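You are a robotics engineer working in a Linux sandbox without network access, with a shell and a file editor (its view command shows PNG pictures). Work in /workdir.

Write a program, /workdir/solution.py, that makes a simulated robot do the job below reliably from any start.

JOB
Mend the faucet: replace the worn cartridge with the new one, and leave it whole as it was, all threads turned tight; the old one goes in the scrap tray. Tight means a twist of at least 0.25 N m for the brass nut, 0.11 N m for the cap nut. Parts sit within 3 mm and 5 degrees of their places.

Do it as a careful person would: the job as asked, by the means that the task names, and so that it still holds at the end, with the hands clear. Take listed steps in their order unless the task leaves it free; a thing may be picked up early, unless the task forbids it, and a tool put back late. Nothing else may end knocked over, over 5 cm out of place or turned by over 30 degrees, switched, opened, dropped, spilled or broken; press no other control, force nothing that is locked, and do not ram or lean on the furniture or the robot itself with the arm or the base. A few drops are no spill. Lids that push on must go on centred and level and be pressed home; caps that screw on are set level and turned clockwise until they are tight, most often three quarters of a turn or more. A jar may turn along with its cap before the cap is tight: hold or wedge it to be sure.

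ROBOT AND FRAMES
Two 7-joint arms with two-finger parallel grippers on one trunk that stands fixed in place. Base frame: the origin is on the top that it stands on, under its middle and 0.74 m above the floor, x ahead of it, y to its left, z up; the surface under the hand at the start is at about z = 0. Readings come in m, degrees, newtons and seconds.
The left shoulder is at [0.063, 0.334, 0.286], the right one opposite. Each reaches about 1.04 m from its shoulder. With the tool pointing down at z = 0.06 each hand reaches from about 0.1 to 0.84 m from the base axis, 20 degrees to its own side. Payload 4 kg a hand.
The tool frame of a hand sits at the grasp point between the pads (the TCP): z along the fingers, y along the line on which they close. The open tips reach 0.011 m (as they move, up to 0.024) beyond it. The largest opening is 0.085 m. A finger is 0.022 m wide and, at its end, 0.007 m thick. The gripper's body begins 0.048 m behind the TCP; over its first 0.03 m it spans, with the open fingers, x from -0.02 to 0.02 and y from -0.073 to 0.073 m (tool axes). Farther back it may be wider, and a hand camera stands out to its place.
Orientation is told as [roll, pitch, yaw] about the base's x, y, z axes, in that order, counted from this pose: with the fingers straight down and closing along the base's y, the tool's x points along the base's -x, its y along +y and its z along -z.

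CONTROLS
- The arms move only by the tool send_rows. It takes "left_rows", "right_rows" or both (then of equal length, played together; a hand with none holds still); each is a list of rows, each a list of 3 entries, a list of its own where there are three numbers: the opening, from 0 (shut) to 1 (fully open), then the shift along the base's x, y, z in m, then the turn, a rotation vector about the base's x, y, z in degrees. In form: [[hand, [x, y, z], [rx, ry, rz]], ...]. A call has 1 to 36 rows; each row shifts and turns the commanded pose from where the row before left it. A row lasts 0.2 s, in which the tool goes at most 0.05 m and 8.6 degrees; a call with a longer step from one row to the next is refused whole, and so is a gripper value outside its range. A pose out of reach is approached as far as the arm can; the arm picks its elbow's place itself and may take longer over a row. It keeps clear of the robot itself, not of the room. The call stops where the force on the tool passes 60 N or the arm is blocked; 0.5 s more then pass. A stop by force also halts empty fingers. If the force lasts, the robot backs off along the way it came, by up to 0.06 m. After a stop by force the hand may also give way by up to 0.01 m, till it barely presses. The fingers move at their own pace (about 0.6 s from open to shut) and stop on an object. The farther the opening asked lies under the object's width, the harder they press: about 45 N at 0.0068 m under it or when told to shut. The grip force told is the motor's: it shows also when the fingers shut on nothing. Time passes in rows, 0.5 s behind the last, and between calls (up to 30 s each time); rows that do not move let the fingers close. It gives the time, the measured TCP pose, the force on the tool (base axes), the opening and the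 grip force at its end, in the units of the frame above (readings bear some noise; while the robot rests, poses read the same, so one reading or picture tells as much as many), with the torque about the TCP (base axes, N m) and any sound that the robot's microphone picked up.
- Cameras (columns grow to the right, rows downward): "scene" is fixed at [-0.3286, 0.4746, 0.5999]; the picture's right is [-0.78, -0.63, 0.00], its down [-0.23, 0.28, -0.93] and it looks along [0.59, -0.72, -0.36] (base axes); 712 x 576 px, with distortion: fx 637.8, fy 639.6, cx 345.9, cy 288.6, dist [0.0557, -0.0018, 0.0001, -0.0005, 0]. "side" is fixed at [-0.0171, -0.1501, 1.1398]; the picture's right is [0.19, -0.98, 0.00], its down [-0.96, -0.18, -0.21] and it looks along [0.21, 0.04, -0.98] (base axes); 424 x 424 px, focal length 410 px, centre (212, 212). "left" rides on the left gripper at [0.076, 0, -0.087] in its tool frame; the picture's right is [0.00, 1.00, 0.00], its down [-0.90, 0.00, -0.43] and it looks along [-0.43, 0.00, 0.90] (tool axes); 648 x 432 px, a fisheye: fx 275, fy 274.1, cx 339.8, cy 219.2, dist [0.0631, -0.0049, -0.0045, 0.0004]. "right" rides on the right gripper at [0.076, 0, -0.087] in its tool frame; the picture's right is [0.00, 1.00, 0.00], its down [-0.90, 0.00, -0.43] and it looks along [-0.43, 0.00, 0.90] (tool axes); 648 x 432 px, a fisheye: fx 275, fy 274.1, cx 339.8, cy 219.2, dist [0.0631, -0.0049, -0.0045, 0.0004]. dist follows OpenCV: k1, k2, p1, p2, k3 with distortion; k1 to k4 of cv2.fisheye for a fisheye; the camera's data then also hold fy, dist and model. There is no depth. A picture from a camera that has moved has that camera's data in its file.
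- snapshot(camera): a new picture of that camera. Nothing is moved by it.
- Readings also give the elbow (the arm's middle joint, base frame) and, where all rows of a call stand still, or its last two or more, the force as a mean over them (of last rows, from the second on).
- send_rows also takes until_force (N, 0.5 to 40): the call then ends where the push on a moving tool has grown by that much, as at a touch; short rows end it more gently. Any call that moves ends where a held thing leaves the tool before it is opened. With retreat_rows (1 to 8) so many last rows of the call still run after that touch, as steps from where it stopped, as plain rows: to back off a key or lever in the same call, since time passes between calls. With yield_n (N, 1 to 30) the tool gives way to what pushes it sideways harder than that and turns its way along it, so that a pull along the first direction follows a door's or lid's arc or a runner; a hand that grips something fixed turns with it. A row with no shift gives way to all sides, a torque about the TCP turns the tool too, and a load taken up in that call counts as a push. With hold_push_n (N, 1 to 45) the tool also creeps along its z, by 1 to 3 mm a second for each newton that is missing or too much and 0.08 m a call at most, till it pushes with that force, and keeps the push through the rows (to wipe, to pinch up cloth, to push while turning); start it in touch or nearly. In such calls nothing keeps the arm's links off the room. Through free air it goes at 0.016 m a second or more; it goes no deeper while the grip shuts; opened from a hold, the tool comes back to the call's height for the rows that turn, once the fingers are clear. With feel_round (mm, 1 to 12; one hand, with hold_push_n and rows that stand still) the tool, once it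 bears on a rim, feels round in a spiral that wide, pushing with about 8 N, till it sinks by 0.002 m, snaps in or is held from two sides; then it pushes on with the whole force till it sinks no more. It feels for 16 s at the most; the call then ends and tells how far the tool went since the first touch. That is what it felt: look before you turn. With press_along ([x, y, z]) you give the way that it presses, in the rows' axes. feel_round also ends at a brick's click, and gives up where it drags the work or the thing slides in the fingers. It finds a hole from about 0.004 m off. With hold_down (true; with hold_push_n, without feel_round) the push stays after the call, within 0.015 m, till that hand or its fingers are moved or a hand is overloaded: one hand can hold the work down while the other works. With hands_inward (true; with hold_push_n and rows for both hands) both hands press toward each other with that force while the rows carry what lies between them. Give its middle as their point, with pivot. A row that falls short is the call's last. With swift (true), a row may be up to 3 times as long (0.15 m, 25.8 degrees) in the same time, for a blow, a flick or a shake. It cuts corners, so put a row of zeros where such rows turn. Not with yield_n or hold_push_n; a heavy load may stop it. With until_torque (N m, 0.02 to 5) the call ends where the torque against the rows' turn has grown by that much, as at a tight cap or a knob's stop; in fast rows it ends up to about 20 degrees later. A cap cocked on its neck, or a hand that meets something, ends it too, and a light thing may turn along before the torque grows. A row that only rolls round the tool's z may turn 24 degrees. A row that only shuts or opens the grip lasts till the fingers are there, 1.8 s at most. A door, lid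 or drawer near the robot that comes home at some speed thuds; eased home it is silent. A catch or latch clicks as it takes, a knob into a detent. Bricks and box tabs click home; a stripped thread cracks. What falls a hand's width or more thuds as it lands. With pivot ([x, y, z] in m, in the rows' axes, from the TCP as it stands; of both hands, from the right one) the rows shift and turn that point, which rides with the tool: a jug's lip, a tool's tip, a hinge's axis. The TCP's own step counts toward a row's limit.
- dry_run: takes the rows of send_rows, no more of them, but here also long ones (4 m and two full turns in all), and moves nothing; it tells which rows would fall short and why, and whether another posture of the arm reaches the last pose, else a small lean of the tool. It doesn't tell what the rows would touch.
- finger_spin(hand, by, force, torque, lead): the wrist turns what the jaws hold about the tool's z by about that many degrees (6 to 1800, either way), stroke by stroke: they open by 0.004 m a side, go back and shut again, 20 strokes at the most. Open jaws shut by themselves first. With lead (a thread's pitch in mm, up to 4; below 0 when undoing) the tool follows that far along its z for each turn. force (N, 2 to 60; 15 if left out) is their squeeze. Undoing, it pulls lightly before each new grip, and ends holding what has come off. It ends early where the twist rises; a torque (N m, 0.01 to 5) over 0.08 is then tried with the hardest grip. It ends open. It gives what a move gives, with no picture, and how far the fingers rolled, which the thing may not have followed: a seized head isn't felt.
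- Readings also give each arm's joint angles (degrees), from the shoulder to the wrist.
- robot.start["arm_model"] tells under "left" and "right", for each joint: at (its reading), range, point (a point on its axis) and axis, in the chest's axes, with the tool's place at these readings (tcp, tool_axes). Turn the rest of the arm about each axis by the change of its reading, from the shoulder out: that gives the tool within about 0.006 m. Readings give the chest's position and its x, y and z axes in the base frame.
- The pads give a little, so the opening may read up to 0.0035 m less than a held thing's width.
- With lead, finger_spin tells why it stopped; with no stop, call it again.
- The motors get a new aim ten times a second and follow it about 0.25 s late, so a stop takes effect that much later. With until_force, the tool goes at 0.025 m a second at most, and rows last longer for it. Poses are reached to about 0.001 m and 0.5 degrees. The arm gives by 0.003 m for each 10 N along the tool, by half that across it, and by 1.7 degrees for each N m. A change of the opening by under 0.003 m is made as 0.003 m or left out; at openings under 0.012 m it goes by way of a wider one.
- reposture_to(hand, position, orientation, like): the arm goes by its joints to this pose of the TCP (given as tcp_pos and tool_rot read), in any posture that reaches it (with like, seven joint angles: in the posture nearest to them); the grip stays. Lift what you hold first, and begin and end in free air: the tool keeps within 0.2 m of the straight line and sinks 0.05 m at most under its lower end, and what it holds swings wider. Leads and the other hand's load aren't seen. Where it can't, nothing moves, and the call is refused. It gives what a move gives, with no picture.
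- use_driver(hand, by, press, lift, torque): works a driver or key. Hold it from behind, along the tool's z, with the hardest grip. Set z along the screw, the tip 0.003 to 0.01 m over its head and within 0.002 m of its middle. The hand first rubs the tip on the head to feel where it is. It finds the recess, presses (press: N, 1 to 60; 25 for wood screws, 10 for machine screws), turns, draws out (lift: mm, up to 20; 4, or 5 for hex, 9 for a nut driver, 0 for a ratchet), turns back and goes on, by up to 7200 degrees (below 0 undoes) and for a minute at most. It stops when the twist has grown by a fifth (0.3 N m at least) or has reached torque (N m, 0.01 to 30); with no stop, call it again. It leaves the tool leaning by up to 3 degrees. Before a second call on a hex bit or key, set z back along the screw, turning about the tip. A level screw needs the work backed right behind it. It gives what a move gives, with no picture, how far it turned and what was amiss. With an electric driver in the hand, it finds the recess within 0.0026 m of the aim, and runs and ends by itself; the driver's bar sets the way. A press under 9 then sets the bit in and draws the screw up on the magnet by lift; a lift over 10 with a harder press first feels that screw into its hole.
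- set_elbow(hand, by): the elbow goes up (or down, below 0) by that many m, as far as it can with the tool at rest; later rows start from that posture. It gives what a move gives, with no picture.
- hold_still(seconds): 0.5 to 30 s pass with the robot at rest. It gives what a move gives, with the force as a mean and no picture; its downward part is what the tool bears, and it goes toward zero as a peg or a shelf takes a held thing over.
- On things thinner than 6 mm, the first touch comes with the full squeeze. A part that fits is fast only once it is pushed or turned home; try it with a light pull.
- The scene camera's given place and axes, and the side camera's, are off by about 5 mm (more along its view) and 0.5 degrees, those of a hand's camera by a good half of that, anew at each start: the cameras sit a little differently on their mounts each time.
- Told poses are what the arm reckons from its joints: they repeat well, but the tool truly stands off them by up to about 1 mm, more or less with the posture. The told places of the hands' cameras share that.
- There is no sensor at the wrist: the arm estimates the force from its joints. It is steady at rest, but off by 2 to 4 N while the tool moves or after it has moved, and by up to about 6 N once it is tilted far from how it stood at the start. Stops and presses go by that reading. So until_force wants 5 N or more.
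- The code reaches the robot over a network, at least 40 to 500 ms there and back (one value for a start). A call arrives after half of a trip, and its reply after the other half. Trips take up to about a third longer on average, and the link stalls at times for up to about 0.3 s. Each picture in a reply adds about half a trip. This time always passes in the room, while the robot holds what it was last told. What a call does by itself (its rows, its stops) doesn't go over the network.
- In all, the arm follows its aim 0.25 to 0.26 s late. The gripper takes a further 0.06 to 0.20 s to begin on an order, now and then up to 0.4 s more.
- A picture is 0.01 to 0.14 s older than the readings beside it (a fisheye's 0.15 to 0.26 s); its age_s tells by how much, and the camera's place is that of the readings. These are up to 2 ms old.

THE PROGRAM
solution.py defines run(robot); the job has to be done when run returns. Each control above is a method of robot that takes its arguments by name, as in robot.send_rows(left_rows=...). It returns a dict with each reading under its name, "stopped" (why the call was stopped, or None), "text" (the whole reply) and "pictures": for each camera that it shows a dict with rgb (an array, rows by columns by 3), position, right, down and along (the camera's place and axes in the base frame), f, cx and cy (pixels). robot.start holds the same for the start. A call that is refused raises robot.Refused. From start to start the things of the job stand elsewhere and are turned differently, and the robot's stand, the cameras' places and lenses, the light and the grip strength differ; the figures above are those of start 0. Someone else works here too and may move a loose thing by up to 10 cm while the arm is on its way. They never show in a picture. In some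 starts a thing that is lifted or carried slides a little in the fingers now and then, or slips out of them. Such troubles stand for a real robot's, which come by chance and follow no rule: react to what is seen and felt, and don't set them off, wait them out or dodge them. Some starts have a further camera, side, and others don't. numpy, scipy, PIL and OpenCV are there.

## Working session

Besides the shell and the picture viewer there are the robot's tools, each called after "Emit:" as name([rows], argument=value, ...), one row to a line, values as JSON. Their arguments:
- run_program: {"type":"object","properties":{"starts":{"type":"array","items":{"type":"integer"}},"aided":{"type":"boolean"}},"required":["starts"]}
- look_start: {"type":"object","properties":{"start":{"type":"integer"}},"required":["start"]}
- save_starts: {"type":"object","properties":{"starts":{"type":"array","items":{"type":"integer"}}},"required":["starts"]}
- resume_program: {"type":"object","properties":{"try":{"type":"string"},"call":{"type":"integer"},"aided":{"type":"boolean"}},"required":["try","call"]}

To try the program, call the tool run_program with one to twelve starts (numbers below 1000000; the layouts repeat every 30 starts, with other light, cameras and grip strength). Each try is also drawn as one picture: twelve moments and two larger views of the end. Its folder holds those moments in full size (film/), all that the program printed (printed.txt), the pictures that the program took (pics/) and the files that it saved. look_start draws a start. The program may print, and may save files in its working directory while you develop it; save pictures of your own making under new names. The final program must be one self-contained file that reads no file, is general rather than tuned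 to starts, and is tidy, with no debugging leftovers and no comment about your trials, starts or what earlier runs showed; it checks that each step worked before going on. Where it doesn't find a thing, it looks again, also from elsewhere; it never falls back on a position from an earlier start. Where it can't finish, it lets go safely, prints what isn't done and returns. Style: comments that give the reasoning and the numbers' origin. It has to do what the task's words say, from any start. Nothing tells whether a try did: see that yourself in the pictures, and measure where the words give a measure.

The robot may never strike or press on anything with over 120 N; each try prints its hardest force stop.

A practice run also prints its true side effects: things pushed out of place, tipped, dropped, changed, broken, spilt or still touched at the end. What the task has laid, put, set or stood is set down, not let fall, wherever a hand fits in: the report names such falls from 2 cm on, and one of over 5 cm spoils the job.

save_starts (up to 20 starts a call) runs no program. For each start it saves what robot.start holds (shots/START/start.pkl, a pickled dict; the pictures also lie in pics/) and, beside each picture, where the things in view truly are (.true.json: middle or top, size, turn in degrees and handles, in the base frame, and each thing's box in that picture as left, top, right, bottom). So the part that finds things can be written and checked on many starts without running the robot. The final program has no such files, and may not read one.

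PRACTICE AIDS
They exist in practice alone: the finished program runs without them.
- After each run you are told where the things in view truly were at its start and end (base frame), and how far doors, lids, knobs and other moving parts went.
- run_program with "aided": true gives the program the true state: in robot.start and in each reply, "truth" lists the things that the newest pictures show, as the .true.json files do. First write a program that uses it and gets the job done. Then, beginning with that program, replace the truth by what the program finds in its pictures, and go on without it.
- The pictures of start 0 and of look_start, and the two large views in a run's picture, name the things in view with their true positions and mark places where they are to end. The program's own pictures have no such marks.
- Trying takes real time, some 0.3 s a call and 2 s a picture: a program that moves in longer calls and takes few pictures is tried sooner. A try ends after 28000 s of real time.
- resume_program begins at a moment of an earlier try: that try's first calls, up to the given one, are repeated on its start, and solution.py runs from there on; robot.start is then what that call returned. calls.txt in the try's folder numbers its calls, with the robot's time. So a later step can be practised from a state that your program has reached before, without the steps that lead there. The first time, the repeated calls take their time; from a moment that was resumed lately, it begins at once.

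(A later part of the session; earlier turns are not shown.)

```bash
cd /workdir && sed -n 1,420p solution.py
```

```text
"""Replaces the faucet's worn cartridge.

The right arm does the work and sees with its own camera. It finds the faucet,
the new cartridge and the tray, and learns on the faucet how that camera sits.
Cap nut, lever, dome and brass nut come off and are laid on free spots of the
bench; the worn cartridge goes in the tray; the new one and the four parts go
on in the reverse order. A loose part is looked for anew before each grip and
measured in the fingers before it is fitted, so one that was moved, slid or
dropped is fetched from where it is, and stood up first if it fell over.

Things are found by laying their known outlines on a picture's edges. Such a
fit scores from 0 to 1: a part seen from near by has 0.6 to 0.9, since some of
its edges are always faint, and chance edges have less than about 0.5.
"""
import copy
import functools
from collections import namedtuple
from dataclasses import dataclass
from operator import itemgetter

import cv2
import numpy as np
from scipy import ndimage
from scipy.optimize import least_squares
from scipy.spatial.transform import Rotation

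first, second = itemgetter(0), itemgetter(1)

# ---------------------------------------------------------------------------
# Poses (4 x 4 matrices; metres and degrees)
# ---------------------------------------------------------------------------

UP = np.array([0.0, 0.0, 1.0])
FINGERS_DOWN = np.diag([-1.0, 1.0, -1.0])  # the tool's axes at orientation [0, 0, 0]


def turned(vector):
    return Rotation.from_rotvec(vector, degrees=True).as_matrix()


def frame(position=(0, 0, 0), rotation=np.eye(3)):
    pose = np.eye(4)
    pose[:3, :3], pose[:3, 3] = rotation, position
    return pose


def tool_pose(position, yaw, tilt=0.0):
    """Tilt turns the hand about its closing line; above 0 it raises the camera."""
    return frame(position, turned(yaw * UP) @ turned([0, tilt, 0]) @ FINGERS_DOWN)


def shifted(pose, shift):
    return frame(pose[:3, 3] + shift, pose[:3, :3])


def at_height(pose, z):
    return shifted(pose, (z - pose[2, 3]) * UP)


def spun(pose, angle, centre):
    """The pose turned about the vertical through centre."""
    centre = np.array([centre[0], centre[1], 0.0])
    rotation = turned(angle * UP)
    return frame(centre - rotation @ centre, rotation) @ pose


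def placed(pose, points):
    return np.asarray(points) @ pose[:3, :3].T + pose[:3, 3]


def turn_between(start, end):
    """The rotation vector that takes one pose's axes to the other's."""
    return Rotation.from_matrix(end[:3, :3] @ start[:3, :3].T).as_rotvec(degrees=True)


def level_distance(a, b):
    return np.linalg.norm(a[:2, 3] - b[:2, 3])


def bearing(vector):
    return np.degrees(np.arctan2(vector[1], vector[0]))


def wrapped(angle):
    return (angle + 180.0) % 360.0 - 180.0


def unit(vectors):
    return vectors / np.linalg.norm(vectors, axis=-1, keepdims=True)


def angle_between(a, b):
    return np.degrees(np.arccos(np.clip(unit(a) @ unit(b), -1, 1)))


# ---------------------------------------------------------------------------
# One arm
# ---------------------------------------------------------------------------

WIDEST = 0.085  # the fingers' largest opening
HIGH = 0.4  # a change of posture can dip by 0.05 m; from here it stays over all that is on the bench


class Trouble(Exception):
    """A step did not work."""


class Lost(Trouble):
    """A part is not where it should be."""


class Cramped(Trouble):
    """A part lies against something, or where there is no room for the hand at it."""


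class Gone(Trouble):
    """A part can't be found or reached; to try again is of no use."""


def tip_reach(gap):
    """How far the fingertips stand beyond the TCP.

    They swing on 57 mm links, from 11 mm when open to 24 mm when shut.
    """
    return 0.011 + 0.942 * (np.sqrt(0.05715 ** 2 - (gap / 2 - 0.005) ** 2) - 0.0431)


def pinching(point, room, width, yaw, tilt):
    """The tool's pose with its pads round a point, and the fingers' lowest corners by room below that."""
    rotation = tool_pose(0, yaw, tilt)[:3, :3]
    beyond = (room - 0.011 * abs(np.sin(np.radians(tilt)))) / np.cos(np.radians(tilt))  # a finger is 22 mm wide
    return frame(point - rotation[:, 2] * (tip_reach(width) - beyond), rotation)


class Arm:
    """Moves one arm and keeps track of the pose that it was last told to take."""

    # A row's limits, with a little in hand. Rolls keep to them too: the arm
    # swings its elbow to help with a faster one, which costs accuracy.
    STEP, TURN = 0.045, 8.3

    def __init__(self, robot, side):
        self.robot, self.side = robot, side
        self.reply = robot.start
        model = robot.start["arm_model"][side]
        points = np.array(model["point"]) + robot.start["chest position"]
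        self.shoulder = np.array([points[0, 0], points[0, 1], points[1, 2]])
        self.upper_arm = np.linalg.norm(points[3] - points[1])
        self.forearm = np.linalg.norm(points[5] - points[3])
        self.hand = np.linalg.norm(np.subtract(model["tcp"], model["point"][5]))
        self.limits = np.array(model["range"])
        self.mirror = np.sign(model["axis"][0][2])  # the arms count joints 1 and 7 in opposite senses
        self.aim = self.pose
        self.gap = WIDEST
        self.holding = None  # the width of what the fingers should have between them
        self.sounds = []

    def read(self, name):
        return self.reply[f"{self.side}_{name}"]

    @property
    def pose(self):
        rotation = Rotation.from_euler("xyz", self.read("tool_rot"), degrees=True).as_matrix()
        return frame(self.read("tcp_pos"), rotation @ FINGERS_DOWN)

    @property
    def push(self):
        """The upward force on the tool."""
        return self.read("wrist_force")[2]

    @property
    def is_wound_up(self):
        """Whether the shoulder has come near its stop, or the upper arm has turned over and will take it there."""
        return (np.abs(self.read("joint angles"))[[0, 2]] > (135, 90)).any()

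    # The arm works with its elbow up. A pose is then best told by its distance
    # and bearing from the shoulder, its height, the wrist's roll and the lean
    # of the tool: paths that are straight in these keep off the arm's own
    # column and never wind the wrist beyond its range.

    def _polar(self, pose):
        offset = pose[:3, 3] - self.shoulder
        _, _, z, w = Rotation.from_matrix(pose[:3, :3] @ FINGERS_DOWN).as_quat()
        yaw = 2 * np.degrees(np.arctan2(z, w))
        lean = Rotation.from_matrix(turned(-yaw * UP) @ pose[:3, :3] @ FINGERS_DOWN).as_rotvec(degrees=True)
        roll = wrapped(yaw - bearing(offset) + 180)
        return np.array([np.hypot(*offset[:2]), bearing(offset), pose[2, 3], roll, lean[0], lean[1]])

    def _unpolar(self, polar):
        distance, direction, z, roll, lean_x, lean_y = polar
        position = self.shoulder + turned(direction * UP)[:, 0] * distance
        rotation = turned((roll + direction - 180) * UP) @ turned([lean_x, lean_y, 0]) @ FINGERS_DOWN
        return frame([position[0], position[1], z], rotation)

    def roll_of(self, pose):
        """The wrist's roll: 0 with the camera on the far side from the shoulder."""
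        return self._polar(pose)[3]

    def rolled(self, position, roll):
        """The fingers-down pose at a position with that roll."""
        return tool_pose(position, roll + bearing(np.subtract(position, self.shoulder)) - 180)

    def path(self, start, goal, step=STEP):
        """The poses, a row apart, that lead from start to goal."""
        a, b = self._polar(start), self._polar(goal)
        count = 1
        while True:
            poses = [self._unpolar(a + (b - a) * k / count) for k in range(1, count + 1)]
            excess = max(max(np.linalg.norm((q - p)[:3, 3]) / step, np.linalg.norm(turn_between(p, q)) / self.TURN)
                         for p, q in zip([start] + poses, poses))
            if excess <= 1:
                return poses
            count = max(count + 1, int(count * excess))

    def posture(self, pose):
        """The elbow-up joint angles for a pose and the forearm's two ends, or None where the arm can't take it."""
        wrist = pose[:3, 3] - self.hand * pose[:3, 2] - self.shoulder
        span, out = np.linalg.norm(wrist), np.hypot(*wrist[:2])
        a, b = self.upper_arm, self.forearm
        elbow = np.degrees(np.arccos(np.clip((span ** 2 - a * a - b * b) / (2 * a * b), -1, 1)))
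        inner = np.degrees(np.arccos(np.clip((span ** 2 + a * a - b * b) / (2 * a * span), -1, 1)))
        shoulder = angle_between(wrist, UP) - inner
        forearm = turned(bearing(wrist) * UP) @ turned([0, shoulder + elbow, 0])
        hand = forearm.T @ pose[:3, :3]
        bend = angle_between(hand[:, 2], UP)
        twist, roll = bearing(hand[:, 2]), wrapped(bearing(hand[2] * [-1, 1, 0]) - 180)
        joints = np.array([self.mirror * bearing(wrist), shoulder, 0, elbow,
                           -self.mirror * twist, bend, -self.mirror * roll])
        spare = np.minimum(joints - self.limits[:, 0], self.limits[:, 1] - joints)
        # Near the first joint's axis and with elbow or wrist straight, small moves take large swings.
        # Joints 1, 5 and 7 get wide margins, since they make up for it when the arm moves its elbow aside.
        if out < 0.13 or elbow < 25 or bend < 10 or (spare < [30, 5, 0, 0.3, 60, 5, 20]).any():
            return None
        return joints, self.shoulder + [wrist - b * forearm[:, 2], wrist]

    def _note(self, reply):
        self.reply = reply
        self.sounds += [line for line in reply["text"].splitlines() if line.startswith("heard")]
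        stopped = reply["stopped"]
        if stopped and "on the row's line" in stopped:
            self.aim = at_height(self.aim, self.pose[2, 3])
        elif stopped:
            self.aim = self.pose
        # The pads give by 3.5 mm at most, so fingers that shut farther have lost their load.
        if self.holding and (self.read("opening") < self.holding - 0.004 or "left the tool" in (stopped or "")):
            self.holding = None
            raise Lost("it slipped out of the fingers")
        return stopped

    def _play(self, poses, **options):
        """Sends a row for each pose; returns why it stopped early, or None."""
        for batch in (poses[k:k + 36] for k in range(0, len(poses), 36)):
            rows = [[self.gap / WIDEST, (q - p)[:3, 3].tolist(), turn_between(p, q).tolist()]
                    for p, q in zip([self.aim] + batch, batch)]
            reply = self.robot.send_rows(**{f"{self.side}_rows": rows}, **options)
            self.aim = batch[-1]
            if "short by" in reply["text"] and not reply["stopped"]:
                reply = dict(reply, stopped="the pose is out of reach")
            stopped = self._note(reply)
            if stopped:
                return stopped
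        return None

    def _go(self, goal, step, **options):
        for _ in range(3):
            # A still row lets the arm settle. A part that was let go a moment ago can be reported as lost.
            stopped = self._play(self.path(self.aim, goal, step) + [goal], **options)
            if "left the tool" not in (stopped or ""):
                break
        return stopped

    def move(self, goal, step=STEP):
        """Goes through free air."""
        start = self.aim
        stopped = self._go(goal, step)
        if stopped:
            if "out of reach" in stopped:
                self._go(start, step)  # from the edge of its reach, only the way back is sure to be open
            raise Trouble(f"the {self.side} arm was stopped: {stopped}")
        # Rows are relative, so the aim could drift from the robot's. Misses
        # of 0.5 mm are mere friction and count little; larger ones count in full.
        miss, turn = (self.pose - self.aim)[:3, 3], turn_between(self.aim, self.pose)
        self.aim = frame(self.aim[:3, 3] + miss ** 3 / (miss ** 2 + 0.0012 ** 2),
                         turned(turn ** 3 / (turn ** 2 + 0.7 ** 2)) @ self.aim[:3, :3])

    def rise(self, z, step=STEP):
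        if self.aim[2, 3] < z - 0.005:
            self.move(at_height(self.aim, z), step)

    def nudge(self, rise):
        """One small step up or down, in touch with something."""
        self._play([shifted(self.aim, rise * UP)])

    def lower(self, goal, within=np.inf, force=7.0, step=0.003):
        """Sinks slowly toward the goal till it touches something; tells whether it came within that height of it.

        The force is an estimate, off by up to 4 N either way while the arm
        moves. So a touch that comes too early counts only if it comes twice.
        """
        for _ in range(2):
            self._go(goal, step, until_force=force)
            if self.pose[2, 3] < goal[2, 3] + within:
                return True
        return False

    def feel(self, force=10.0):
        """Bears on a rim, feels round for the hole and goes down in it."""
        self._play([self.aim] * 2, hold_push_n=force, feel_round=4, press_along=(-UP).tolist())
        self.aim = self.pose

    def drag(self, way, force=8.0):
        """Bears on something and draws it along, slowly enough for the push to keep up."""
        poses = [shifted(self.aim, way * k / 8) for k in range(1, 9)]
        self._play(poses, hold_push_n=force, press_along=(-UP).tolist())
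        self.aim = self.pose

    def twist(self, angle, centre, rise=0.0):
        """Turns the hand about the vertical through centre, rising as it goes."""
        count = int(np.ceil(abs(angle) / self.TURN))
        stopped = self._play([shifted(spun(self.aim, angle * k / count, centre), rise * k / count * UP)
                              for k in range(1, count + 1)])
        if stopped:
            raise Trouble(f"the turn was stopped: {stopped}")

    def set_gap(self, gap):
        self.gap, self.holding = float(np.clip(gap, 0, WIDEST)), None
        self._play([self.aim])

    def grip(self, width, squeeze=0.014):
        """Shuts on something of that width, which has to be there.

        The squeeze is the 6.8 mm to full force and the pads' give of 3.5 mm, with some to spare.
        """
        self.set_gap(width - squeeze)
        if abs(self.read("opening") - width) > 0.0035 or self.read("grasp_force") < 10:
            raise Lost(f"the fingers shut to {self.read('opening') * 1000:.0f} mm, not on it")
        self.holding = self.read("opening")

    def unfold(self, position):
        """Goes to a position high over the bench in the elbow-up posture, whatever the posture was."""
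        if self.aim[2, 3] < HIGH:
            self._go(at_height(self.aim, HIGH), self.STEP)
        goal = self.rolled(position, 0)
        orientation = Rotation.from_matrix(goal[:3, :3] @ FINGERS_DOWN).as_euler("xyz", degrees=True)
        try:
            reply = self.robot.reposture_to(hand=self.side, position=goal[:3, 3].tolist(),
                                            orientation=orientation.tolist(), like=self.posture(goal)[0].tolist())
        except self.robot.Refused:
            return self.move(goal)
        self.aim = goal
        self._note(reply)

    def keep_elbow_up(self):
        """Brings back an elbow that has wandered sideways; the third joint's angle shows that."""
        if abs(self.read("joint angles")[2]) > 35:
            self._note(self.robot.set_elbow(hand=self.side, by=0.3))


# ---------------------------------------------------------------------------
# Pictures from a hand's camera
# ---------------------------------------------------------------------------

FINE, COARSE = 1.0, 2.0  # blurs in pixels, for searches in steps of about one pixel and of three


def grid(half, cell):
    """Points on a level rectangle round the origin, rows along y."""
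    x, y = np.meshgrid(*[np.arange(-round(h / cell), round(h / cell) + 1) * cell for h in half])
    return np.stack([x, y, np.zeros_like(x)], -1)


def circle(radius, count):
    angles = np.linspace(0, 2 * np.pi, count, endpoint=False)
    return radius * np.c_[np.cos(angles), np.sin(angles), np.zeros(count)]


def moved(pose, change):
    """The pose shifted along and turned about its own axes."""
    return pose @ frame(change[:3], turned(change[3:]))


def sampled(image, pixels):
    """The image between its pixels; 0 outside."""
    return ndimage.map_coordinates(image, [pixels[..., 1], pixels[..., 0]], order=1)


def told_place(picture):
    axes = Rotation.from_matrix(np.c_[picture["right"], picture["down"], picture["along"]])
    return frame(picture["position"], axes.as_matrix())


class View:
    """One picture, with the tool's pose and the gap between the fingers as they were."""

    def __init__(self, picture, tool, gap, mount):
        self.lens, self.tool, self.gap = picture, tool, gap
        self.mount = mount  # the camera's pose in the tool's frame; all its views share it
        self.rgb = picture["rgb"].astype(np.float32)
        # On a root scale an edge between two blacks counts as much as one between two greys.
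        self.tones = np.sqrt(cv2.GaussianBlur(self.rgb, (0, 0), 0.6) + 8)

    @property
    def camera(self):
        return self.tool @ self.mount

    def remounted(self, change):
        view = copy.copy(self)
        view.mount = moved(self.mount, change)
        return view

    def project(self, points):
        camera, lens = self.camera, self.lens
        x, y, z = np.moveaxis((points - camera[:3, 3]) @ camera[:3, :3], -1, 0)
        out = np.hypot(x, y) + 1e-12
        angle = np.minimum(np.arctan2(out, z), 1.5)
        scale = angle * np.polyval([*lens["dist"][::-1], 1], angle ** 2) / out
        return np.stack([lens["cx"] + lens["f"] * scale * x, lens["cy"] + lens["fy"] * scale * y], -1)

    def pixel_at(self, point):
        """How wide a pixel is at a point."""
```

```bash
cd /workdir && sed -n 1040,1480p solution.py
```

```text
    """From each of the blocks to each of the points."""
    x, y, cos, sin, half_x, half_y, radius, top = np.reshape(blocks, (-1, 8)).T[:, :, None]
    x, y = points[:, 0] - x, points[:, 1] - y
    beside = np.hypot(np.maximum(np.abs(x * cos + y * sin) - half_x, 0),
                      np.maximum(np.abs(y * cos - x * sin) - half_y, 0))
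    return np.hypot(np.maximum(beside - radius, 0), np.maximum(points[:, 2] - top, 0))


# The pole between the arms and its foot.
MAST = block(frame([-0.01, 0, 0]), 2.0, 0.045, (0.055, 0))


class Bench:
    """Where the job's things are, and where there is room between them.

    Whatever was never seen to be bare bench and is none of the job's things is
    taken to be as tall as the tallest thing there, the leaflet.
    """

    CELL, TALL, MARGIN = 0.005, 0.27, 0.025
    RISK = 0.2  # the cost of meeting something strange, which may be lower than that or not there at all

    def __init__(self, faucet, obstacles):
        self.faucet, self.tray = faucet, None
        self.places = {part: self.home(part) for part in (CAP, LEVER, DOME, NUT, WORN)}
        self.obstacles = obstacles
        self.cells = bench_points(self.CELL)
        self.shown, self.bare = np.zeros((2, *self.cells.shape[:2]))
        self.known = np.zeros(self.cells.shape[:2], bool)
        self.to_strange = np.zeros(self.cells.shape[:2])

    def home(self, part):
        return shifted(self.faucet, part.seat * UP)

    def on_faucet(self, pose):
        return level_distance(pose, self.faucet) < 0.01

    def on_slab(self, points):
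        return (np.abs(placed(np.linalg.inv(self.faucet), points)[..., :2] - [0.04, 0]) < (0.11, 0.07)).all(-1)

    def in_tray(self, points, margin=0.0):
        return (np.abs(placed(np.linalg.inv(self.tray), points)[..., :2]) < np.subtract(TRAY_HALF, margin)).all(-1)

    def grounded(self, points):
        """The points set on the bench, the slab or the tray's floor."""
        heights = SLAB_TOP * self.on_slab(points) + TRAY_FLOOR * self.in_tray(points)
        return points * [1, 1, 0] + heights[..., None] * UP

    def bulk(self, without):
        """The balls of all parts but one."""
        return np.vstack([carried(place, part.balls) for part, place in self.places.items() if part is not without])

    def supports(self, part, points):
        """Those of the points where a loose part could be, grounded. No part is thinner than 14 mm."""
        taken = [block(frame(point), 1.0) for point in (self.faucet[:3, 3], *self.bulk(without=part)[:, :3])]
        return self.grounded(points[(self.from_strange(points) > -0.03) & (distances(taken, points).min(0) > 0.014)])

    def missed(self, view):
        """The loose parts that a view from afar should show at their places, and doesn't."""
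        return [part for part, place in self.places.items()
                if not self.on_faucet(place) and view.shows(place[:3, 3])
                and sought(view, part.shape, place, 0.015)[1] < 0.4]

    def unexplained(self, view, points, part, refuted):
        """Whether a view shows the points clear of the other parts, the faucet's head and the refuted points."""
        known = [self.bulk(without=part)] + [carried(self.home(each), each.balls) for each in (CAP, LEVER, DOME, WORN)]
        known = np.vstack(known + [[*point, part.radius] for point in refuted])
        return ~view.is_behind(known + [0, 0, 0, 0.012], points)  # with their shadows

    def newest(self, view, before, part, refuted):
        """How solidly, and where, a view shows a thing of a part's colour that an earlier one from its pose did not.

        Metal shows its colour in patches only, so that counts for a cell's neighbours too.
        """
        points = self.grounded(self.cells) + 0.015 * UP
        new = ndimage.maximum_filter(view.tinted(part.tint, points), 3) & view.has_changed(before, points)
        new &= ~view.is_bare(points) & (self.to_strange > -0.03) & self.unexplained(view, points, part, refuted)
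        return peak(ndimage.gaussian_filter(new.astype(float), 0.6 * part.radius / self.CELL), points)

    def blocks(self, without=None, at_faucet=False):
        """The known things but for one part; the faucet itself is left out for work on it."""
        blocks = [MAST, *self.obstacles]
        if not at_faucet:
            blocks += [block(self.faucet @ frame([0.04, 0, 0]), SLAB_TOP, half=(0.11, 0.07)),
                       block(self.faucet, 0.142, 0.029),
                       block(self.faucet @ frame([0.075, 0, 0]), 0.13, 0.014, (0.075, 0))]  # the spout
        if self.tray is not None:
            x, y = TRAY_HALF
            for side in (-1, 1):
                blocks += [block(self.tray @ frame([side * x, 0, 0]), TRAY_RIM, half=(0, y)),
                           block(self.tray @ frame([0, side * y, 0]), TRAY_RIM, half=(x, 0))]
        for part, place in self.places.items():
            if part is not without and not (at_faucet and self.on_faucet(place)):
                blocks += [block(frame(ball[:3]), ball[2] + ball[3], ball[3]) for ball in carried(place, part.balls)]
        return blocks

    def note(self, *views):
        """Takes in what the views show of the bare bench."""
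        for view in views:
            shown = view.shows(self.cells)
            self.shown += shown
            self.bare += shown & (sampled(view.bare, view.project(self.cells)) > 0.5)
        cells = self.cells.reshape(-1, 3)
        known = distances(self.blocks(), cells).min(0) < self.MARGIN  # with their shadows
        if self.tray is not None:
            known |= self.in_tray(cells)
        self.known |= known.reshape(self.known.shape)
        strange = (self.bare < np.maximum(2, 0.2 * self.shown)) & ~self.known
        strange = ndimage.binary_opening(strange, np.ones((4, 4)))  # specks under 2 cm are stains and shadows
        strange[[0, -1]] = strange[:, [0, -1]] = True
        self.to_strange = self.CELL * (ndimage.distance_transform_edt(~strange)
                                       - ndimage.distance_transform_edt(strange))

    def from_strange(self, points):
        """How far the points are from anything strange; below 0 within it."""
        beside = sampled(self.to_strange, (points[:, :2] - self.cells[0, 0, :2]) / self.CELL)
        above = points[:, 2] - self.TALL
        return np.hypot(np.maximum(beside, 0), np.maximum(above, 0)) + np.minimum(np.maximum(beside, above), 0)

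    def crowding(self, blocks, hand, load=np.empty((0, 4))):
        """A cost that grows as balls come within the margin of things; 1 or more where the hand meets a known one."""
        balls = np.vstack([hand, load])
        gaps = np.vstack([distances(blocks, balls), self.from_strange(balls).clip(0)]) - balls[:, 3]
        cost = (np.maximum(self.MARGIN - gaps.min(1), 0) ** 2).sum() / self.MARGIN
        meets = gaps[:, :len(hand)].min(1) < -0.004  # the balls are a little fatter than the hand
        return cost + meets[:-1].any() + self.RISK * meets[-1]

    def free_spot(self, part, shoulder, nearest=0.33, farthest=0.55, room=0.14):
        """A place for a part, near the faucet and with room round it, at that distance from the shoulder.

        By default the hand can still come straight down on it after it has been moved by 0.1 m.
        """
        points = self.cells[::2, ::2].reshape(-1, 3)
        x, y, _ = (points - shoulder).T
        points = points[(np.hypot(x, y) > nearest) & (np.hypot(x, y) < farthest) & (np.abs(bearing((x, y))) < 68)]
        blocks, strange = np.array(self.blocks(part)), self.from_strange(points)
        apart = distances(blocks, points)
        from_any = np.minimum(apart.min(0), strange) * ~self.in_tray(points)
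        from_tall = np.minimum(apart[blocks[:, -1] > 0.045].min(0), strange)
        way = np.linalg.norm(points - self.faucet[:3, 3], axis=1)
        return frame(peak(np.minimum(from_tall, room) + 1.5 * np.minimum(from_any, 0.08) - 0.15 * way, points)[1])

    def way_out(self, part, point, shoulder):
        """The shift of 0.04 m with the most room along it, on the point's level and toward where the arm works best."""
        ways = circle(0.04, 16)
        points = (point + np.linspace(0.25, 1, 4)[:, None, None] * ways).reshape(-1, 3)
        higher = [each for each in self.blocks(part) if each[-1] > point[2]]
        room = np.minimum(distances(higher, points).min(0), self.from_strange(points))
        room -= self.grounded(points)[:, 2] != point[2]
        room -= 0.2 * np.abs(np.linalg.norm((points - shoulder)[:, :2], axis=1) - 0.45)
        return ways[room.reshape(4, -1).sum(0).argmax()]


# ---------------------------------------------------------------------------
# The job
# ---------------------------------------------------------------------------

TRAVEL = 0.245  # at this height of the TCP, fingers and load pass over the faucet, ...
OVERHEAD = 0.36  # ... at this one over the leaflet too
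LOOKOUT = 0.33  # empty fingers pass over everything
STROKE = 286.0  # the wrist's roll, with 30 degrees to spare at each end

CLEAR = 0.55  # chance edges never fit so well
FAINT = 0.38  # a part of the bench's own shade may fit no better; this will do where nothing else is likely

# A thing that was examined and did not clearly have a part's outline, with the best fit on it.
Doubt = namedtuple("Doubt", "point newness place score")


def all_round(pose):
    return [spun(pose, yaw, pose[:3, 3]) for yaw in range(0, 360, 15)]


def alike(part, pose):
    """The poses at which a part looks the same."""
    return all_round(pose) if part.is_round(pose) else [pose]


class Job:
    def __init__(self, robot):
        self.robot = robot
        self.arm, self.idle_arm = Arm(robot, "right"), Arm(robot, "left")
        self.eye = Eye(self.arm)
        self.bench = None
        self.first_views = []  # of the bench as it was at first
        self.part = self.held = None  # what was last gripped, and its pose in the tool's frame
        self.undone = set()  # the nuts that have been off their threads

    # ----- Getting about -----

    def cost(self, pose, blocks, gap, load=np.empty((0, 4))):
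        """How awkward a pose of the tool is; 1 or more if the arm can't take it."""
        bench, posture = self.bench, self.arm.posture(pose)
        if posture is None or headroom(pose, gap) < -0.003:
            return 1.0
        forearm = np.linspace(*posture[1], 6)  # 0.1 m thick
        if distances(MAST, forearm).min() < 0.055:
            return 1.0
        risk = bench.RISK * (bench.from_strange(forearm).min() < 0.045)
        return risk + bench.crowding(blocks, carried(pose, hand_balls(gap)), carried(pose, load))

    def straight_above(self, pose):
        """The fingers-down pose over a pose, at the height for travel."""
        return self.arm.rolled(at_height(pose, TRAVEL)[:3, 3], self.arm.roll_of(pose))

    def easiest(self, part, places, held):
        """The least cost, and the tool's pose for it, of having the part in hand at one of the places."""
        arm, inverse, gap = self.arm, np.linalg.inv(held), part.width + 0.022
        at_faucet = self.bench.on_faucet(places[0])
        blocks, load, roll_now = self.bench.blocks(part, at_faucet), carried(held, part.balls), arm.roll_of(arm.aim)
        best = (1.0, None)
        for pose in (place @ inverse for place in places):
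            roll = arm.roll_of(pose)
            if (-90 if part.pitch and at_faucet else -150) <= roll <= 150:  # a nut needs room for its first turn
                cost = 0.0003 * angle_between(pose[:3, 2], -UP) + 0.00001 * abs(roll - roll_now)
                if cost < best[0]:
                    cost += self.cost(pose, blocks, gap, load)
                if cost < best[0] and self.cost(at_height(pose, TRAVEL), blocks, gap) < 1:
                    best = (cost, pose)
        return best

    def travel(self, goal):
        """Rises, crosses the bench and stops above the goal, at the height for travel."""
        arm = self.arm
        arm.rise(TRAVEL, step=0.03)
        arm.keep_elbow_up()
        if arm.is_wound_up and not arm.holding:
            arm.unfold([0.33, np.clip(arm.aim[1, 3], -0.55, 0), HIGH])
        part = self.part if arm.holding else None
        blocks = self.bench.blocks(part, at_faucet=True)
        load = carried(self.held, part.balls) if part else np.empty((0, 4))

        def in_front(pose):  # of the arms' columns and the mast
            return shifted(pose, [max(0.26 - pose[0, 3], 0), 0, 0])

        def cost(route):
            rows = [pose for a, b in zip([arm.aim] + route, route) for pose in arm.path(a, b)]
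            return 0.001 * len(route) + sum(self.cost(pose, blocks, arm.gap, load) + 0.0002 for pose in rows)

        end = at_height(goal, max(goal[2, 3], TRAVEL))
        routes = [[end], [in_front(arm.aim), in_front(end), end],
                  [self.straight_above(arm.aim), self.straight_above(end), end]]
        routes += [[at_height(pose, OVERHEAD) for pose in [arm.aim] + route] + [end] for route in routes]
        for pose in min(routes, key=cost):
            if not np.allclose(pose, arm.aim, atol=0.002):
                arm.move(pose)

    # ----- Looking -----

    def lookouts(self):
        """Rounds of poses from which the camera sees the whole bench, each round from another side.

        From this height the fisheye takes in over 0.4 m to each side, so views 0.3 m apart overlap widely.
        """
        sides = (-0.45, -0.15, 0.12) if self.arm.aim[1, 3] < -0.15 else (0.12, -0.15, -0.45)
        return [[tool_pose([0.33, y, LOOKOUT], 180) for y in sides],
                [self.arm.rolled([0.3, y - 0.05, LOOKOUT], 90) for y in sides[::-1]],
                [self.arm.rolled([0.42, y - 0.05, LOOKOUT], -90) for y in sides]]

    def look_from(self, pose):
        self.arm.move(pose)
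        return self.eye.look()

    def survey(self):
        """Finds faucet, tray and new cartridge, and calibrates the camera on the faucet."""
        arm, views, faucet = self.arm, self.first_views, None
        self.idle_arm.unfold([0.3, 0.44, 0.45])  # out of the way, in front of its own shoulder
        arm.unfold([0.33, arm.aim[1, 3], HIGH])
        for poses in self.lookouts():
            arm.rise(LOOKOUT)
            views += [self.look_from(pose) for pose in poses]
            if faucet is None:
                faucet = self.measure_faucet(views)
            tray, blue = find_tray(views), find_blue(views)
            if not any(found is None for found in (faucet, tray, blue)):
                break
        else:
            raise Trouble("the faucet, the tray or the new cartridge was not found")
        self.bench = Bench(faucet, [block(frame(arm.shoulder), 0.6, 0.05),
                                    block(frame(self.idle_arm.shoulder), 2.0, 0.06),
                                    block(self.idle_arm.aim, 2.0, 0.08)])
        self.bench.tray, self.bench.places[NEW] = tray, blue
        self.bench.note(*views)

    def measure_faucet(self, views):
        """The faucet's exact frame, or None; the views that this takes are added to the list."""
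        guess, _ = find_faucet(views)
        views.append(self.look_from(self.arm.rolled(at_height(guess, LOOKOUT)[:3, 3], 60)))
        faucet, score = find_faucet(views)
        if score < 0.08 or level_distance(faucet, guess) > 0.03:
            return None
        for z, roll in ((0.235, 135), (0.235, 45), (0.235, -45), (0.235, -135), (LOOKOUT, -120)):
            views.append(self.look_from(self.arm.rolled(at_height(faucet, z)[:3, 3], roll)))
        return calibrate(views[-6:], faucet)

    def spots_round(self, view, part, point, within):
        """The points within that distance of a point where a part could rest, three pixels apart."""
        point = point * [1, 1, 0]
        points = point + grid((within, within), 3 * view.pixel_at(point)).reshape(-1, 3)
        return self.bench.supports(part, points)

    def sight(self, part, place, within):
        """Looks from here for a part that lies as it did at a place, within that distance; its pose or None."""
        view = self.eye.look()
        points = self.spots_round(view, part, placed(place, part.waist), within)
        pose, score = find_loose([view], part, part.lies_like(place), points)
        return pose if score > 0.5 or score > FAINT and level_distance(pose, place) < 0.005 else None

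    def examine(self, part, lies, point, within):
        """Looks closely from two sides at what is near a point; the part's likeliest pose there, and its score."""
        blocks, views = self.bench.blocks(part), []
        heights = np.linspace(point[2] + max(part.height, part.width) + 0.03, LOOKOUT, 5)
        aside = frame([-0.03, 0, 0])  # toward the camera, the view is clear of the fingers
        self.arm.gap = WIDEST
        for rolls in ((-120, -90, -60, -30), (30, 60, 90, 120)):
            pose = min((self.lookout_over(point, roll, z) @ aside for roll in rolls for z in heights),
                       key=lambda pose: self.cost(pose, blocks, WIDEST) + 0.1 * pose[2, 3])
            self.travel(pose)
            views.append(self.look_from(pose))
        return find_loose(views, part, lies, self.spots_round(views[0], part, point, within))

    def seen_on_faucet(self, part):
        """Where on the faucet a part is, or None."""
        self.travel(self.grasp_at(part, self.bench.home(part)))
        pose, score = find_on_faucet(self.eye.look(), part, self.bench.faucet)
        return pose if score > CLEAR else None  # the rings of what lies under it score up to 0.5

    def likeliest(self, view, before, part, refuted):
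        """Where a view from afar most likely shows a part, or None, and how solidly new the thing there is.

        Against an earlier view from the same pose, it is what is new, however
        it lies. Without one, only its upright outline is distinct enough.
        """
        if before:
            newness, point = self.bench.newest(view, before, part, refuted)
            return point if newness > 0.3 else None, newness  # shadows and moved edges have less
        points = self.spots_round(view, part, view.tool[:3, 3], 0.36)
        points = points[self.bench.unexplained(view, points + 0.015 * UP, part, refuted)]
        guess, score = find_loose([view], part, [UPRIGHT], points)
        return placed(guess, part.waist) if score > CLEAR else None, 0.0

    def pick_out(self, view, before, part, doubts):
        """Examines the two likeliest things in a view; the part's pose if it clearly is one of them, else None."""
        for _ in range(2):
            point, newness = self.likeliest(view, before, part, [doubt.point for doubt in doubts])
            if point is None:
                break
            place, score = self.examine(part, part.distinct_lies, point, 0.05)
            if score > CLEAR:
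                return place
            doubts.append(Doubt(point, newness, place, score))
        return None

    def search(self, part, last):
        """Looks for a part that is not where it should be, first near where it last was, then all over the bench."""
        bench = self.bench
        doubts = {each: [] for each in bench.places}
        self.arm.set_gap(WIDEST)
        fell_near_faucet = level_distance(last, bench.faucet) < 0.05
        place = self.seen_on_faucet(part) if fell_near_faucet else None
        if place is not None:
            return place
        again = sorted(self.first_views, key=lambda view: level_distance(view.tool, last) - view.shows(last[:3, 3]))
        others = [self.lookout_over(last[:3, 3], roll, LOOKOUT) for roll in (0, 90)] + sum(self.lookouts()[1:], [])
        for lookout, before in [(view.tool, view) for view in again] + [(pose, None) for pose in others]:
            self.travel(lookout)
            view = self.look_from(lookout)
            # A falling part can knock another away and come to lie in its place, so the others are tracked first.
            for each in [other for other in bench.missed(view) if other is not part] + [part]:
                place = self.pick_out(view, before, each, doubts[each])
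                if place is not None:
                    bench.places[each] = place
            if place is not None:
                return place
        return self.best_guess(part, doubts[part], fell_near_faucet)

    def best_guess(self, part, doubts, fell_near_faucet):
        """Where a part is that was nowhere seen clearly: it is faint, leans on something or is on the faucet."""
        doubt = max(doubts, key=lambda doubt: doubt.newness + doubt.score, default=None)
        # A part has a newness of 0.6 to 1 and fits by 0.3 or more, however it leans.
        if doubt and doubt.newness + doubt.score > (1.1 if fell_near_faucet else 0.9):
            if doubt.score > FAINT:
                return doubt.place
            self.bench.places[part] = shifted(part.resting(ON_SIDE), self.bench.grounded(doubt.point))
            raise Cramped("it seems to lean on something")
        if fell_near_faucet:  # chrome on chrome is hard to see; the grip will tell
            return shifted(self.bench.home(part), part.rest * UP)
        raise Gone("it is nowhere to be seen")

    def lookout_over(self, point, roll, z):
        """A pose above a point, or as near to that as the upright hand can go at any roll and clear of the mast."""
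        offset = (point - self.arm.shoulder) * [1, 1, 0]
        x, y, _ = self.arm.shoulder + unit(offset) * np.clip(np.linalg.norm(offset), 0.24, 0.58)
        return self.arm.rolled([max(x, 0.18), y, z], roll)

    # ----- Taking hold -----

    def grasp_at(self, part, place, roll=0.0):
        """The upright pose for a part on the faucet; the camera stands over the lever's handle."""
        if part is LEVER:
            return place @ part.grasp(180)
        return self.arm.rolled(placed(place, part.grasp(0)[:3, 3]), roll)

    def plan(self, part, places, targets):
        """The tool's pose, and the part's in its frame, for the easiest way from one of the places to a target.

        If no one grasp serves at both ends, it is the easiest at the places.
        """
        # The camera sees most of a lever from over its handle. Tilts up to 32 degrees keep the hand over the bench.
        yaws = {180: 0, 0: 0.002, 150: 0.004, 210: 0.004, 30: 0.006, -30: 0.006} if part is LEVER else {0: 0}
        best = (2.0, None, None)
        for tilt in sorted(range(-32, 33, 8), key=abs):
            for yaw, extra in yaws.items():
                held = np.linalg.inv(part.grasp(yaw, tilt))
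                cost, grasp = self.easiest(part, places, held)
                if grasp is not None and cost + extra < best[0]:
                    cost += extra + self.easiest(part, targets, held)[0]
                    best = min(best, (cost, grasp, held), key=first)
        if best[1] is None:
            raise Cramped("the hand can't get at it")
        return best[1:]

    def close_on(self, part, grasp, held, width=None):
        """Comes down round the part from just above it and grips it."""
        if not self.arm.lower(grasp, within=0.004, force=10, step=0.005):
            raise Lost("the fingers came down on something")
        self.arm.grip(width or part.width)
        self.part, self.held = part, held

    def hover(self, part, place, grasp):
        """The grasp's pose, raised till the fingertips clear the part."""
        top = max(z + radius for _, _, z, radius in carried(place, part.balls))
        return at_height(grasp, top + 0.01 + tip_reach(0))

    def take(self, part, targets):
        """Takes a part from wherever it is, upright and in a grasp that suits the targets."""
        arm, bench = self.arm, self.bench
        for _ in range(12):
            place = bench.places[part]
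            if bench.on_faucet(place):
                return self.take_off(part, targets)
```

```bash
cd /workdir && sed -n 1480,1872p solution.py
```

```text
                return self.take_off(part, targets)
            if place[2, 2] < 0.5:
                self.turn_over(part)
                continue
            grasp, held = self.plan(part, alike(part, place), targets)
            arm.gap = min(part.width + 0.02, WIDEST)
            self.travel(grasp)
            seen = self.sight(part, place, 0.12)  # someone may have moved it by 0.1 m
            bench.places[part] = self.search(part, place) if seen is None else seen
            if seen is None or level_distance(seen, place) > 0.02:
                continue
            bench.note(self.eye.view)
            grasp, held = self.plan(part, alike(part, seen), targets)
            self.travel(grasp)
            arm.move(self.hover(part, seen, grasp), step=0.03)
            near = self.sight(part, seen, 0.02)
            bench.places[part] = self.search(part, seen) if near is None else near
            if near is None or level_distance(near, seen) > 0.008:
                continue  # it was moved meanwhile
            grasp = near @ np.linalg.inv(seen) @ grasp
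            arm.move(self.hover(part, near, grasp))
            return self.close_on(part, grasp, held)
        raise Gone("it does not stay upright where it was seen")

    def plan_turn(self, part, place, look_ahead=True):
        """For a fallen part: the cost of standing it up, the tool's pose to grip it and the one to let it go in.

        Near the bench the hand tilts by some 65 degrees either way, and not in
        every direction. So a part is let go leaning, to tip upright by itself;
        where that can't be done at once, it is first laid the way that suits,
        or at least in the open.
        """
        # A tilted hand needs its length of room, and the wrist bends farther the farther out it is.
        spots = [self.bench.free_spot(part, self.arm.shoulder, out, out + 0.1, room=0.25) for out in (0.42, 0.52, 0.62)]
        across, width = part.grip_across(place)
        waist, grips = placed(place, part.waist), []
        room = min(placed(part.resting(place[:3, :3]), part.waist)[2] - 0.002, 0.012)
        for yaw in bearing(across) + np.array([-90, 90]):
            for tilt in range(-54, 67, 12):
                held = np.linalg.inv(pinching(waist, room, width, yaw, tilt)) @ place
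                cost, grasp = self.easiest(part, alike(part, place), held)
                if cost < Bench.RISK and headroom(grasp, width + 0.02) > 0.002:
                    grips.append((cost, grasp, held))

        def laid(turn):
            return [pose for spot in spots for pose in all_round(spot @ part.resting(turn))]

        def best_to(ends, onward):
            best = (1.0, None, None)
            for taking, grasp, held in grips:
                tool = ends[0] @ np.linalg.inv(held)
                fall = max(0.002 - min(headroom(tool, gap) for gap in (width, width + 0.02)), 0)
                if angle_between(tool[:3, 2], -UP) < 68 and fall < 0.019 and taking + onward + 2 * fall < best[0]:
                    leaving, goal = self.easiest(part, [shifted(end, fall * UP) for end in ends], held)
                    best = min(best, (taking + onward + 2 * fall + leaving, grasp, goal), key=first)
            return best

        plans = [best_to(laid(turned([0, -lean, 0])), 0.001 * lean) for lean in range(part.lean, -1, -10)]
        if look_ahead and min(plans, key=first)[0] > 0.15:
            for lie in (lie for lie in part.lies if lie[2, 2] < 0.5):
                for end in laid(lie)[::3]:
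                    if best_to([end], 0)[0] < 1:
                        onward = self.plan_turn(part, end, look_ahead=False)[0]
                        plans.append(best_to([end], 0.1 + min(onward, 0.6)))
        return min(plans, key=first)

    def turn_over(self, part):
        """Brings a fallen part upright, or nearer to that, and finds it again."""
        arm, place = self.arm, self.bench.places[part]
        _, grasp, goal = self.plan_turn(part, place)
        if grasp is None:
            raise Cramped("the hand can't stand it up as it lies")
        _, width = part.grip_across(place)
        arm.gap = width + 0.02
        self.travel(grasp)
        arm.keep_elbow_up()  # tilting swings it out sideways, where it would come down on things
        arm.move(shifted(grasp, 0.05 * UP), step=0.03)
        try:
            self.close_on(part, grasp, np.linalg.inv(grasp) @ place, width)
        except Lost as lost:
            raise Cramped(lost) from None
        self.travel(goal)
        arm.keep_elbow_up()
        arm.move(shifted(goal, 0.04 * UP), step=0.03)
        arm.lower(goal, within=0.005, step=0.004)
        arm.set_gap(width + 0.02)
        arm.move(arm.aim @ frame([0, 0, -0.05]), step=0.01)
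        arm.rise(0.12, step=0.03)
        spot = placed(goal @ self.held, part.waist)
        place, score = self.examine(part, part.lies, spot, 0.05)
        self.bench.places[part] = place if score > FAINT else self.search(part, frame(spot))

    def draw_out(self, part):
        """Sets the fingertips on a part that the fingers can't get round and drags it into the open."""
        arm, bench = self.arm, self.bench
        point = bench.grounded(placed(bench.places[part], part.waist))
        way, blocks = bench.way_out(part, point, arm.shoulder), bench.blocks(part)
        arm.gap = 0.014

        def option(yaw, tilt):
            """The fingers' lowest corners over the part; with one behind the other, it can't roll away under them."""
            corners = tool_pose(point + 0.033 * UP, bearing(way) + yaw, tilt)
            pose = corners @ frame([0.011 * np.sign(tilt), 0, -tip_reach(arm.gap)])
            cost = max(self.cost(each, blocks, arm.gap) for each in (at_height(pose, TRAVEL), pose, shifted(pose, way)))
            return cost + 0.01 * abs(np.cos(np.radians(yaw))) + 0.0003 * abs(tilt), pose

        cost, pose = min((option(yaw, tilt) for yaw in range(0, 360, 15) for tilt in range(-32, 33, 8)), key=first)
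        if cost >= 1:
            raise Gone("the hand can't get at it")
        self.travel(pose)
        arm.move(shifted(pose, 0.08 * UP), step=0.03)
        if not arm.lower(shifted(pose, -0.025 * UP), within=0.003, step=0.005):  # no part is under 14 mm high
            arm.drag(way)
        arm.rise(TRAVEL, step=0.02)

    def take_off(self, part, targets):
        """Unscrews or pulls a part off the faucet. As everywhere, the fingers come with 10 mm to spare on each side."""
        arm, place = self.arm, self.bench.places[part]
        if part in (WORN, NEW):
            grasp, held = self.plan(part, all_round(place), targets)
        else:
            grasp = self.grasp_at(part, place, -STROKE / 2 if part.pitch else 0.0)
            held = np.linalg.inv(grasp) @ place
        arm.gap = part.width + 0.02
        self.travel(grasp)
        self.close_on(part, grasp, held)
        if part.pitch:
            self.unscrew(part)
        arm.move(shifted(arm.aim, 0.02 * UP), step=0.004)  # a push fit lets go at up to 40 N, 13 mm of the arm's give

    # ----- Threads -----

    def regrip(self, part, undone, roll, squeeze=0.014):
        """Lets go of a nut that is so many degrees from its seat, rolls the wrist and takes hold again."""
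        place = shifted(self.bench.home(part), part.pitch * np.clip(undone, 0, THREAD) / 360 * UP)
        grasp = self.grasp_at(part, place, roll)
        self.arm.set_gap(part.width + 0.012)
        self.arm.move(grasp)
        self.arm.keep_elbow_up()
        self.arm.grip(part.width, squeeze)
        self.held = np.linalg.inv(grasp) @ place

    def comes_off(self):
        """Pulls lightly, with the 18 N of 6 mm of the arm's give; tells whether the part followed."""
        z = self.arm.pose[2, 3]
        for _ in range(2):
            self.arm.nudge(0.003)
            if self.arm.pose[2, 3] > z + 0.002:
                return True
        self.arm.nudge(-0.006)
        return False

    def unscrew(self, part):
        """Undoes a nut stroke by stroke, till it follows a light pull; the thread takes four strokes."""
        for stroke in range(1, 9):
            self.arm.twist(STROKE, self.bench.faucet[:3, 3], part.pitch * STROKE / 360)
            if (stroke * STROKE > THREAD or part in self.undone) and self.comes_off():
                self.undone.add(part)
                return
            self.regrip(part, stroke * STROKE, -STROKE / 2)
        raise Trouble("it does not come off its thread")

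    def screw_on(self, part):
        """Turns a nut that rests on its thread till it is tight.

        The arm's torque reading wanders by 0.1 N m, too much to stop on. So
        the last of the thread goes in small steps, and the readings beyond the
        seat are held against those before it. The pads slip at 0.3 N m on the
        cap and 0.9 on the brass nut, which is over the twist needed and spares
        the thread.
        """
        arm, axis = self.arm, self.bench.faucet[:3, 3]
        # The grip grows to its full force over 6.8 mm, once the pads have given by 2 mm. This asks for 40 N.
        squeeze = 0.002 + 0.0068 * 40 / max(arm.read("grasp_force"), 20)
        arm.nudge(-0.001)
        done, twists = 45.0, []
        arm.twist(-done, axis, -part.pitch * done / 360)  # once it bites, the hand may let go and stand upright
        while done < THREAD + 450:
            self.regrip(part, THREAD - done, STROKE / 2, squeeze)
            left = STROKE
            while left > 10:
                angle = min(left, max(THREAD - 75 - done, 15))
                arm.twist(-angle, axis, -part.pitch * angle / 360 * (done < THREAD))
                done, left = done + angle, left - angle
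                if done >= THREAD - 75:
                    twists.append(arm.read("torque")[2])
                if done >= THREAD + 45 and np.mean(twists[-4:]) - np.mean(twists[:4]) > max(part.tight, 0.2):
                    return
        raise Trouble("it does not get tight")

    # ----- Setting down -----

    def carry(self, targets):
        """Takes the part in hand to above the easiest target; returns the tool's pose that sets it there."""
        part = self.part
        _, goal = self.easiest(part, targets, self.held)
        if goal is None:
            raise Trouble("it can't be set there as it is held")
        target = goal @ self.held
        self.travel(goal)
        held, share = find_in_hand(self.eye.look(), part, self.held)
        if share > 0.35:  # else the touch has to do
            self.held = held
        return target @ np.linalg.inv(self.held)

    def put_down(self, goal):
        """Sets the part in hand on the bench or in the tray, lets go and sees that it stands."""
        arm, part = self.arm, self.part
        arm.move(shifted(goal, 0.04 * UP), step=0.03)  # over anything flat that was put there meanwhile
        if not arm.lower(shifted(goal, -0.006 * UP), within=0.016, step=0.004):
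            self.bench.obstacles.append(block(frame((goal @ self.held)[:3, 3]), 0.04, 0.02))
            raise Trouble("something is in its way")
        place = self.bench.places[part] = goal @ self.held
        arm.set_gap(part.width + 0.02)
        arm.move(self.hover(part, place, goal), step=0.02)
        seen = self.sight(part, place, 0.02)
        if seen is not None:
            self.bench.places[part] = seen

    def spots(self, part, lie=UPRIGHT):
        return all_round(self.bench.free_spot(part, self.arm.shoulder) @ part.resting(lie))

    def tray_spots(self):
        offsets = [(0, 0), (0.03, 0.022), (0.03, -0.022), (-0.03, 0.022), (-0.03, -0.022)]
        return [pose for x, y in offsets for pose in all_round(self.bench.tray @ frame([x, y, TRAY_FLOOR]))]

    def tray_has_moved(self):
        """Looks for the tray anew, from here or else from elsewhere."""
        views, before = [self.eye.look()], self.bench.tray
        for lookout in [None] + sum(self.lookouts(), []):
            if lookout is not None:
                self.travel(at_height(lookout, OVERHEAD))
                views.append(self.eye.look())
            tray = find_tray(views)
            if tray is not None:
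                self.bench.tray = tray
                return len(views) > 1 or level_distance(tray, before) > 0.012
        raise Trouble("the tray is nowhere to be seen")

    def set_on(self, part):
        """Lowers the part in hand on to the faucet till it rests where it is pressed or turned home."""
        arm, home = self.arm, self.bench.home(part)
        for _ in range(3):
            goal = self.carry(alike(part, home))
            resting = goal[2, 3] + part.rest
            arm.move(shifted(goal, (part.snag + 0.006 - part.seat) * UP), step=0.02)
            arm.sounds.clear()
            for _ in range(3):
                arm.lower(shifted(at_height(arm.aim, goal[2, 3]), -0.004 * UP), step=0.004)
                if arm.pose[2, 3] < resting + 0.002:
                    return
                arm.feel()
                if arm.pose[2, 3] < resting + 0.003:
                    return
        arm.rise(TRAVEL, step=0.01)
        raise Trouble("it does not go on")

    def lever_turn(self):
        """By how many degrees the lever on the faucet is turned from its place."""
        home = self.bench.home(LEVER)
        pose, score = find_on_faucet(self.eye.look(), LEVER, self.bench.faucet)
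        if score < 0.35:
            raise Lost("the lever is not to be seen on the faucet")
        return wrapped(bearing(pose[:, 0]) - bearing(home[:, 0]))

    def press_home(self, part):
        """Lets go of lever or dome and presses on its top with the fingertips till it snaps in."""
        arm, place = self.arm, shifted(self.bench.home(part), part.rest * UP)
        grasp = self.grasp_at(part, place, arm.roll_of(arm.aim))
        touch = at_height(grasp, place[2, 3] + part.height + tip_reach(part.press_gap))
        above = shifted(touch, 0.008 * UP)
        for _ in range(3):
            arm.set_gap(part.width + 0.016)
            arm.rise(above[2, 3], step=0.02)
            arm.move(above)
            turn = self.lever_turn() if part is LEVER else 0.0
            if abs(turn) < 2:  # of the 5 degrees allowed
                break
            self.close_on(part, grasp, np.linalg.inv(grasp) @ place)
            arm.twist(-turn, place[:3, 3])
        arm.set_gap(part.press_gap)
        arm.lower(shifted(touch, -0.004 * UP))
        for _ in range(9):  # 9 N a step; push fits take up to 45 N and the arm stops at 60
            if any("snap" in sound for sound in arm.sounds) or arm.push > 50:
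                break
            arm.nudge(-0.003 if arm.push < 40 else -0.0015)
        arm.move(above, step=0.01)
        if not any("snap" in sound for sound in arm.sounds):
            raise Trouble("it did not snap in")
        if part is LEVER and abs(self.lever_turn()) > 3.5:
            raise Trouble("it points the wrong way")

    # ----- The steps -----

    def remove(self, part):
        """Takes a part off the faucet and lays it on the bench, unless it has come to lie there already."""
        if self.bench.on_faucet(self.bench.places[part]):
            self.take(part, self.spots(part))
            self.put_down(self.carry(self.spots(part)))

    def is_scrapped(self, part):
        return self.bench.in_tray(carried(self.bench.places[part], part.balls)[:, :3]).all()

    def scrap(self, part):
        """Stands a part in the tray; one that has fallen in is set down anew if there is room to take it."""
        try:
            self.take(part, self.tray_spots())
        except Cramped:
            if self.is_scrapped(part):
                return
            raise
        goal = self.carry(self.tray_spots())
        for _ in range(3):
            if not self.tray_has_moved():
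                break
            goal = self.carry(self.tray_spots())
        self.put_down(goal)
        self.arm.rise(TRAVEL)
        self.tray_has_moved()
        if not self.is_scrapped(part):
            raise Trouble("it is not in the tray")

    def fit(self, part):
        """Puts a part in its place on the faucet and makes it fast."""
        arm, home = self.arm, self.bench.home(part)
        self.take(part, alike(part, home))
        self.set_on(part)
        self.bench.places[part] = home
        if part.pitch:
            self.screw_on(part)
        elif part.press_gap:
            self.press_home(part)
        arm.set_gap(part.width + 0.016)
        arm.rise(TRAVEL, step=0.03)

    def let_go(self):
        """Empties the hand: a part in the air is set down on the bench, one on the faucet stays there."""
        arm = self.arm
        if arm.holding:
            part, place = self.part, arm.pose @ self.held
            if self.bench.on_faucet(place) and place[2, 3] < part.seat + part.rest + 0.004:
                self.bench.places[part] = place
            else:
                self.put_down(self.carry(self.spots(part, self.bench.places[part][:3, :3])))  # as it was taken
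        arm.set_gap(arm.read("opening") + 0.02)
        arm.rise(TRAVEL, step=0.02)

    def clear_away(self):
        """Leaves the hand empty and high over the work."""
        try:
            self.let_go()
            self.arm.rise(LOOKOUT)
        except (Trouble, self.robot.Refused) as trouble:
            print(f"The hand could not be cleared: {trouble}.")

    def persist(self, step, part):
        """Does a step; after a mishap it finds the part again and starts the step anew."""
        mishap = lost_at = None
        for _ in range(8):
            try:
                if mishap:
                    self.let_go()
                if isinstance(mishap, Cramped):
                    self.draw_out(part)
                    lost_at = self.arm.pose
                if lost_at is not None:
                    self.bench.places[part], lost_at = self.search(part, lost_at), None
                return step(part)
            except Trouble as trouble:
                print(f"{part.name}: {trouble}")
                mishap = trouble
                if isinstance(trouble, Gone):
                    break
                if isinstance(trouble, Lost):
                    lost_at = self.arm.pose
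        raise mishap


def run(robot):
    job = Job(robot)
    steps = [("take off", job.remove, part) for part in (CAP, LEVER, DOME, NUT)]
    steps += [("scrap", job.scrap, WORN)]
    steps += [("fit", job.fit, part) for part in (NEW, NUT, DOME, LEVER, CAP)]
    try:
        job.survey()
        while steps:
            job.persist(*steps[0][1:])
            steps.pop(0)
        print("The faucet is mended.")
    except (Trouble, robot.Refused) as trouble:
        print(f"Gave up: {trouble}. Not done: " + ", ".join(f"{verb} the {part.name}" for verb, _, part in steps) + ".")
    finally:
        job.clear_away()
```

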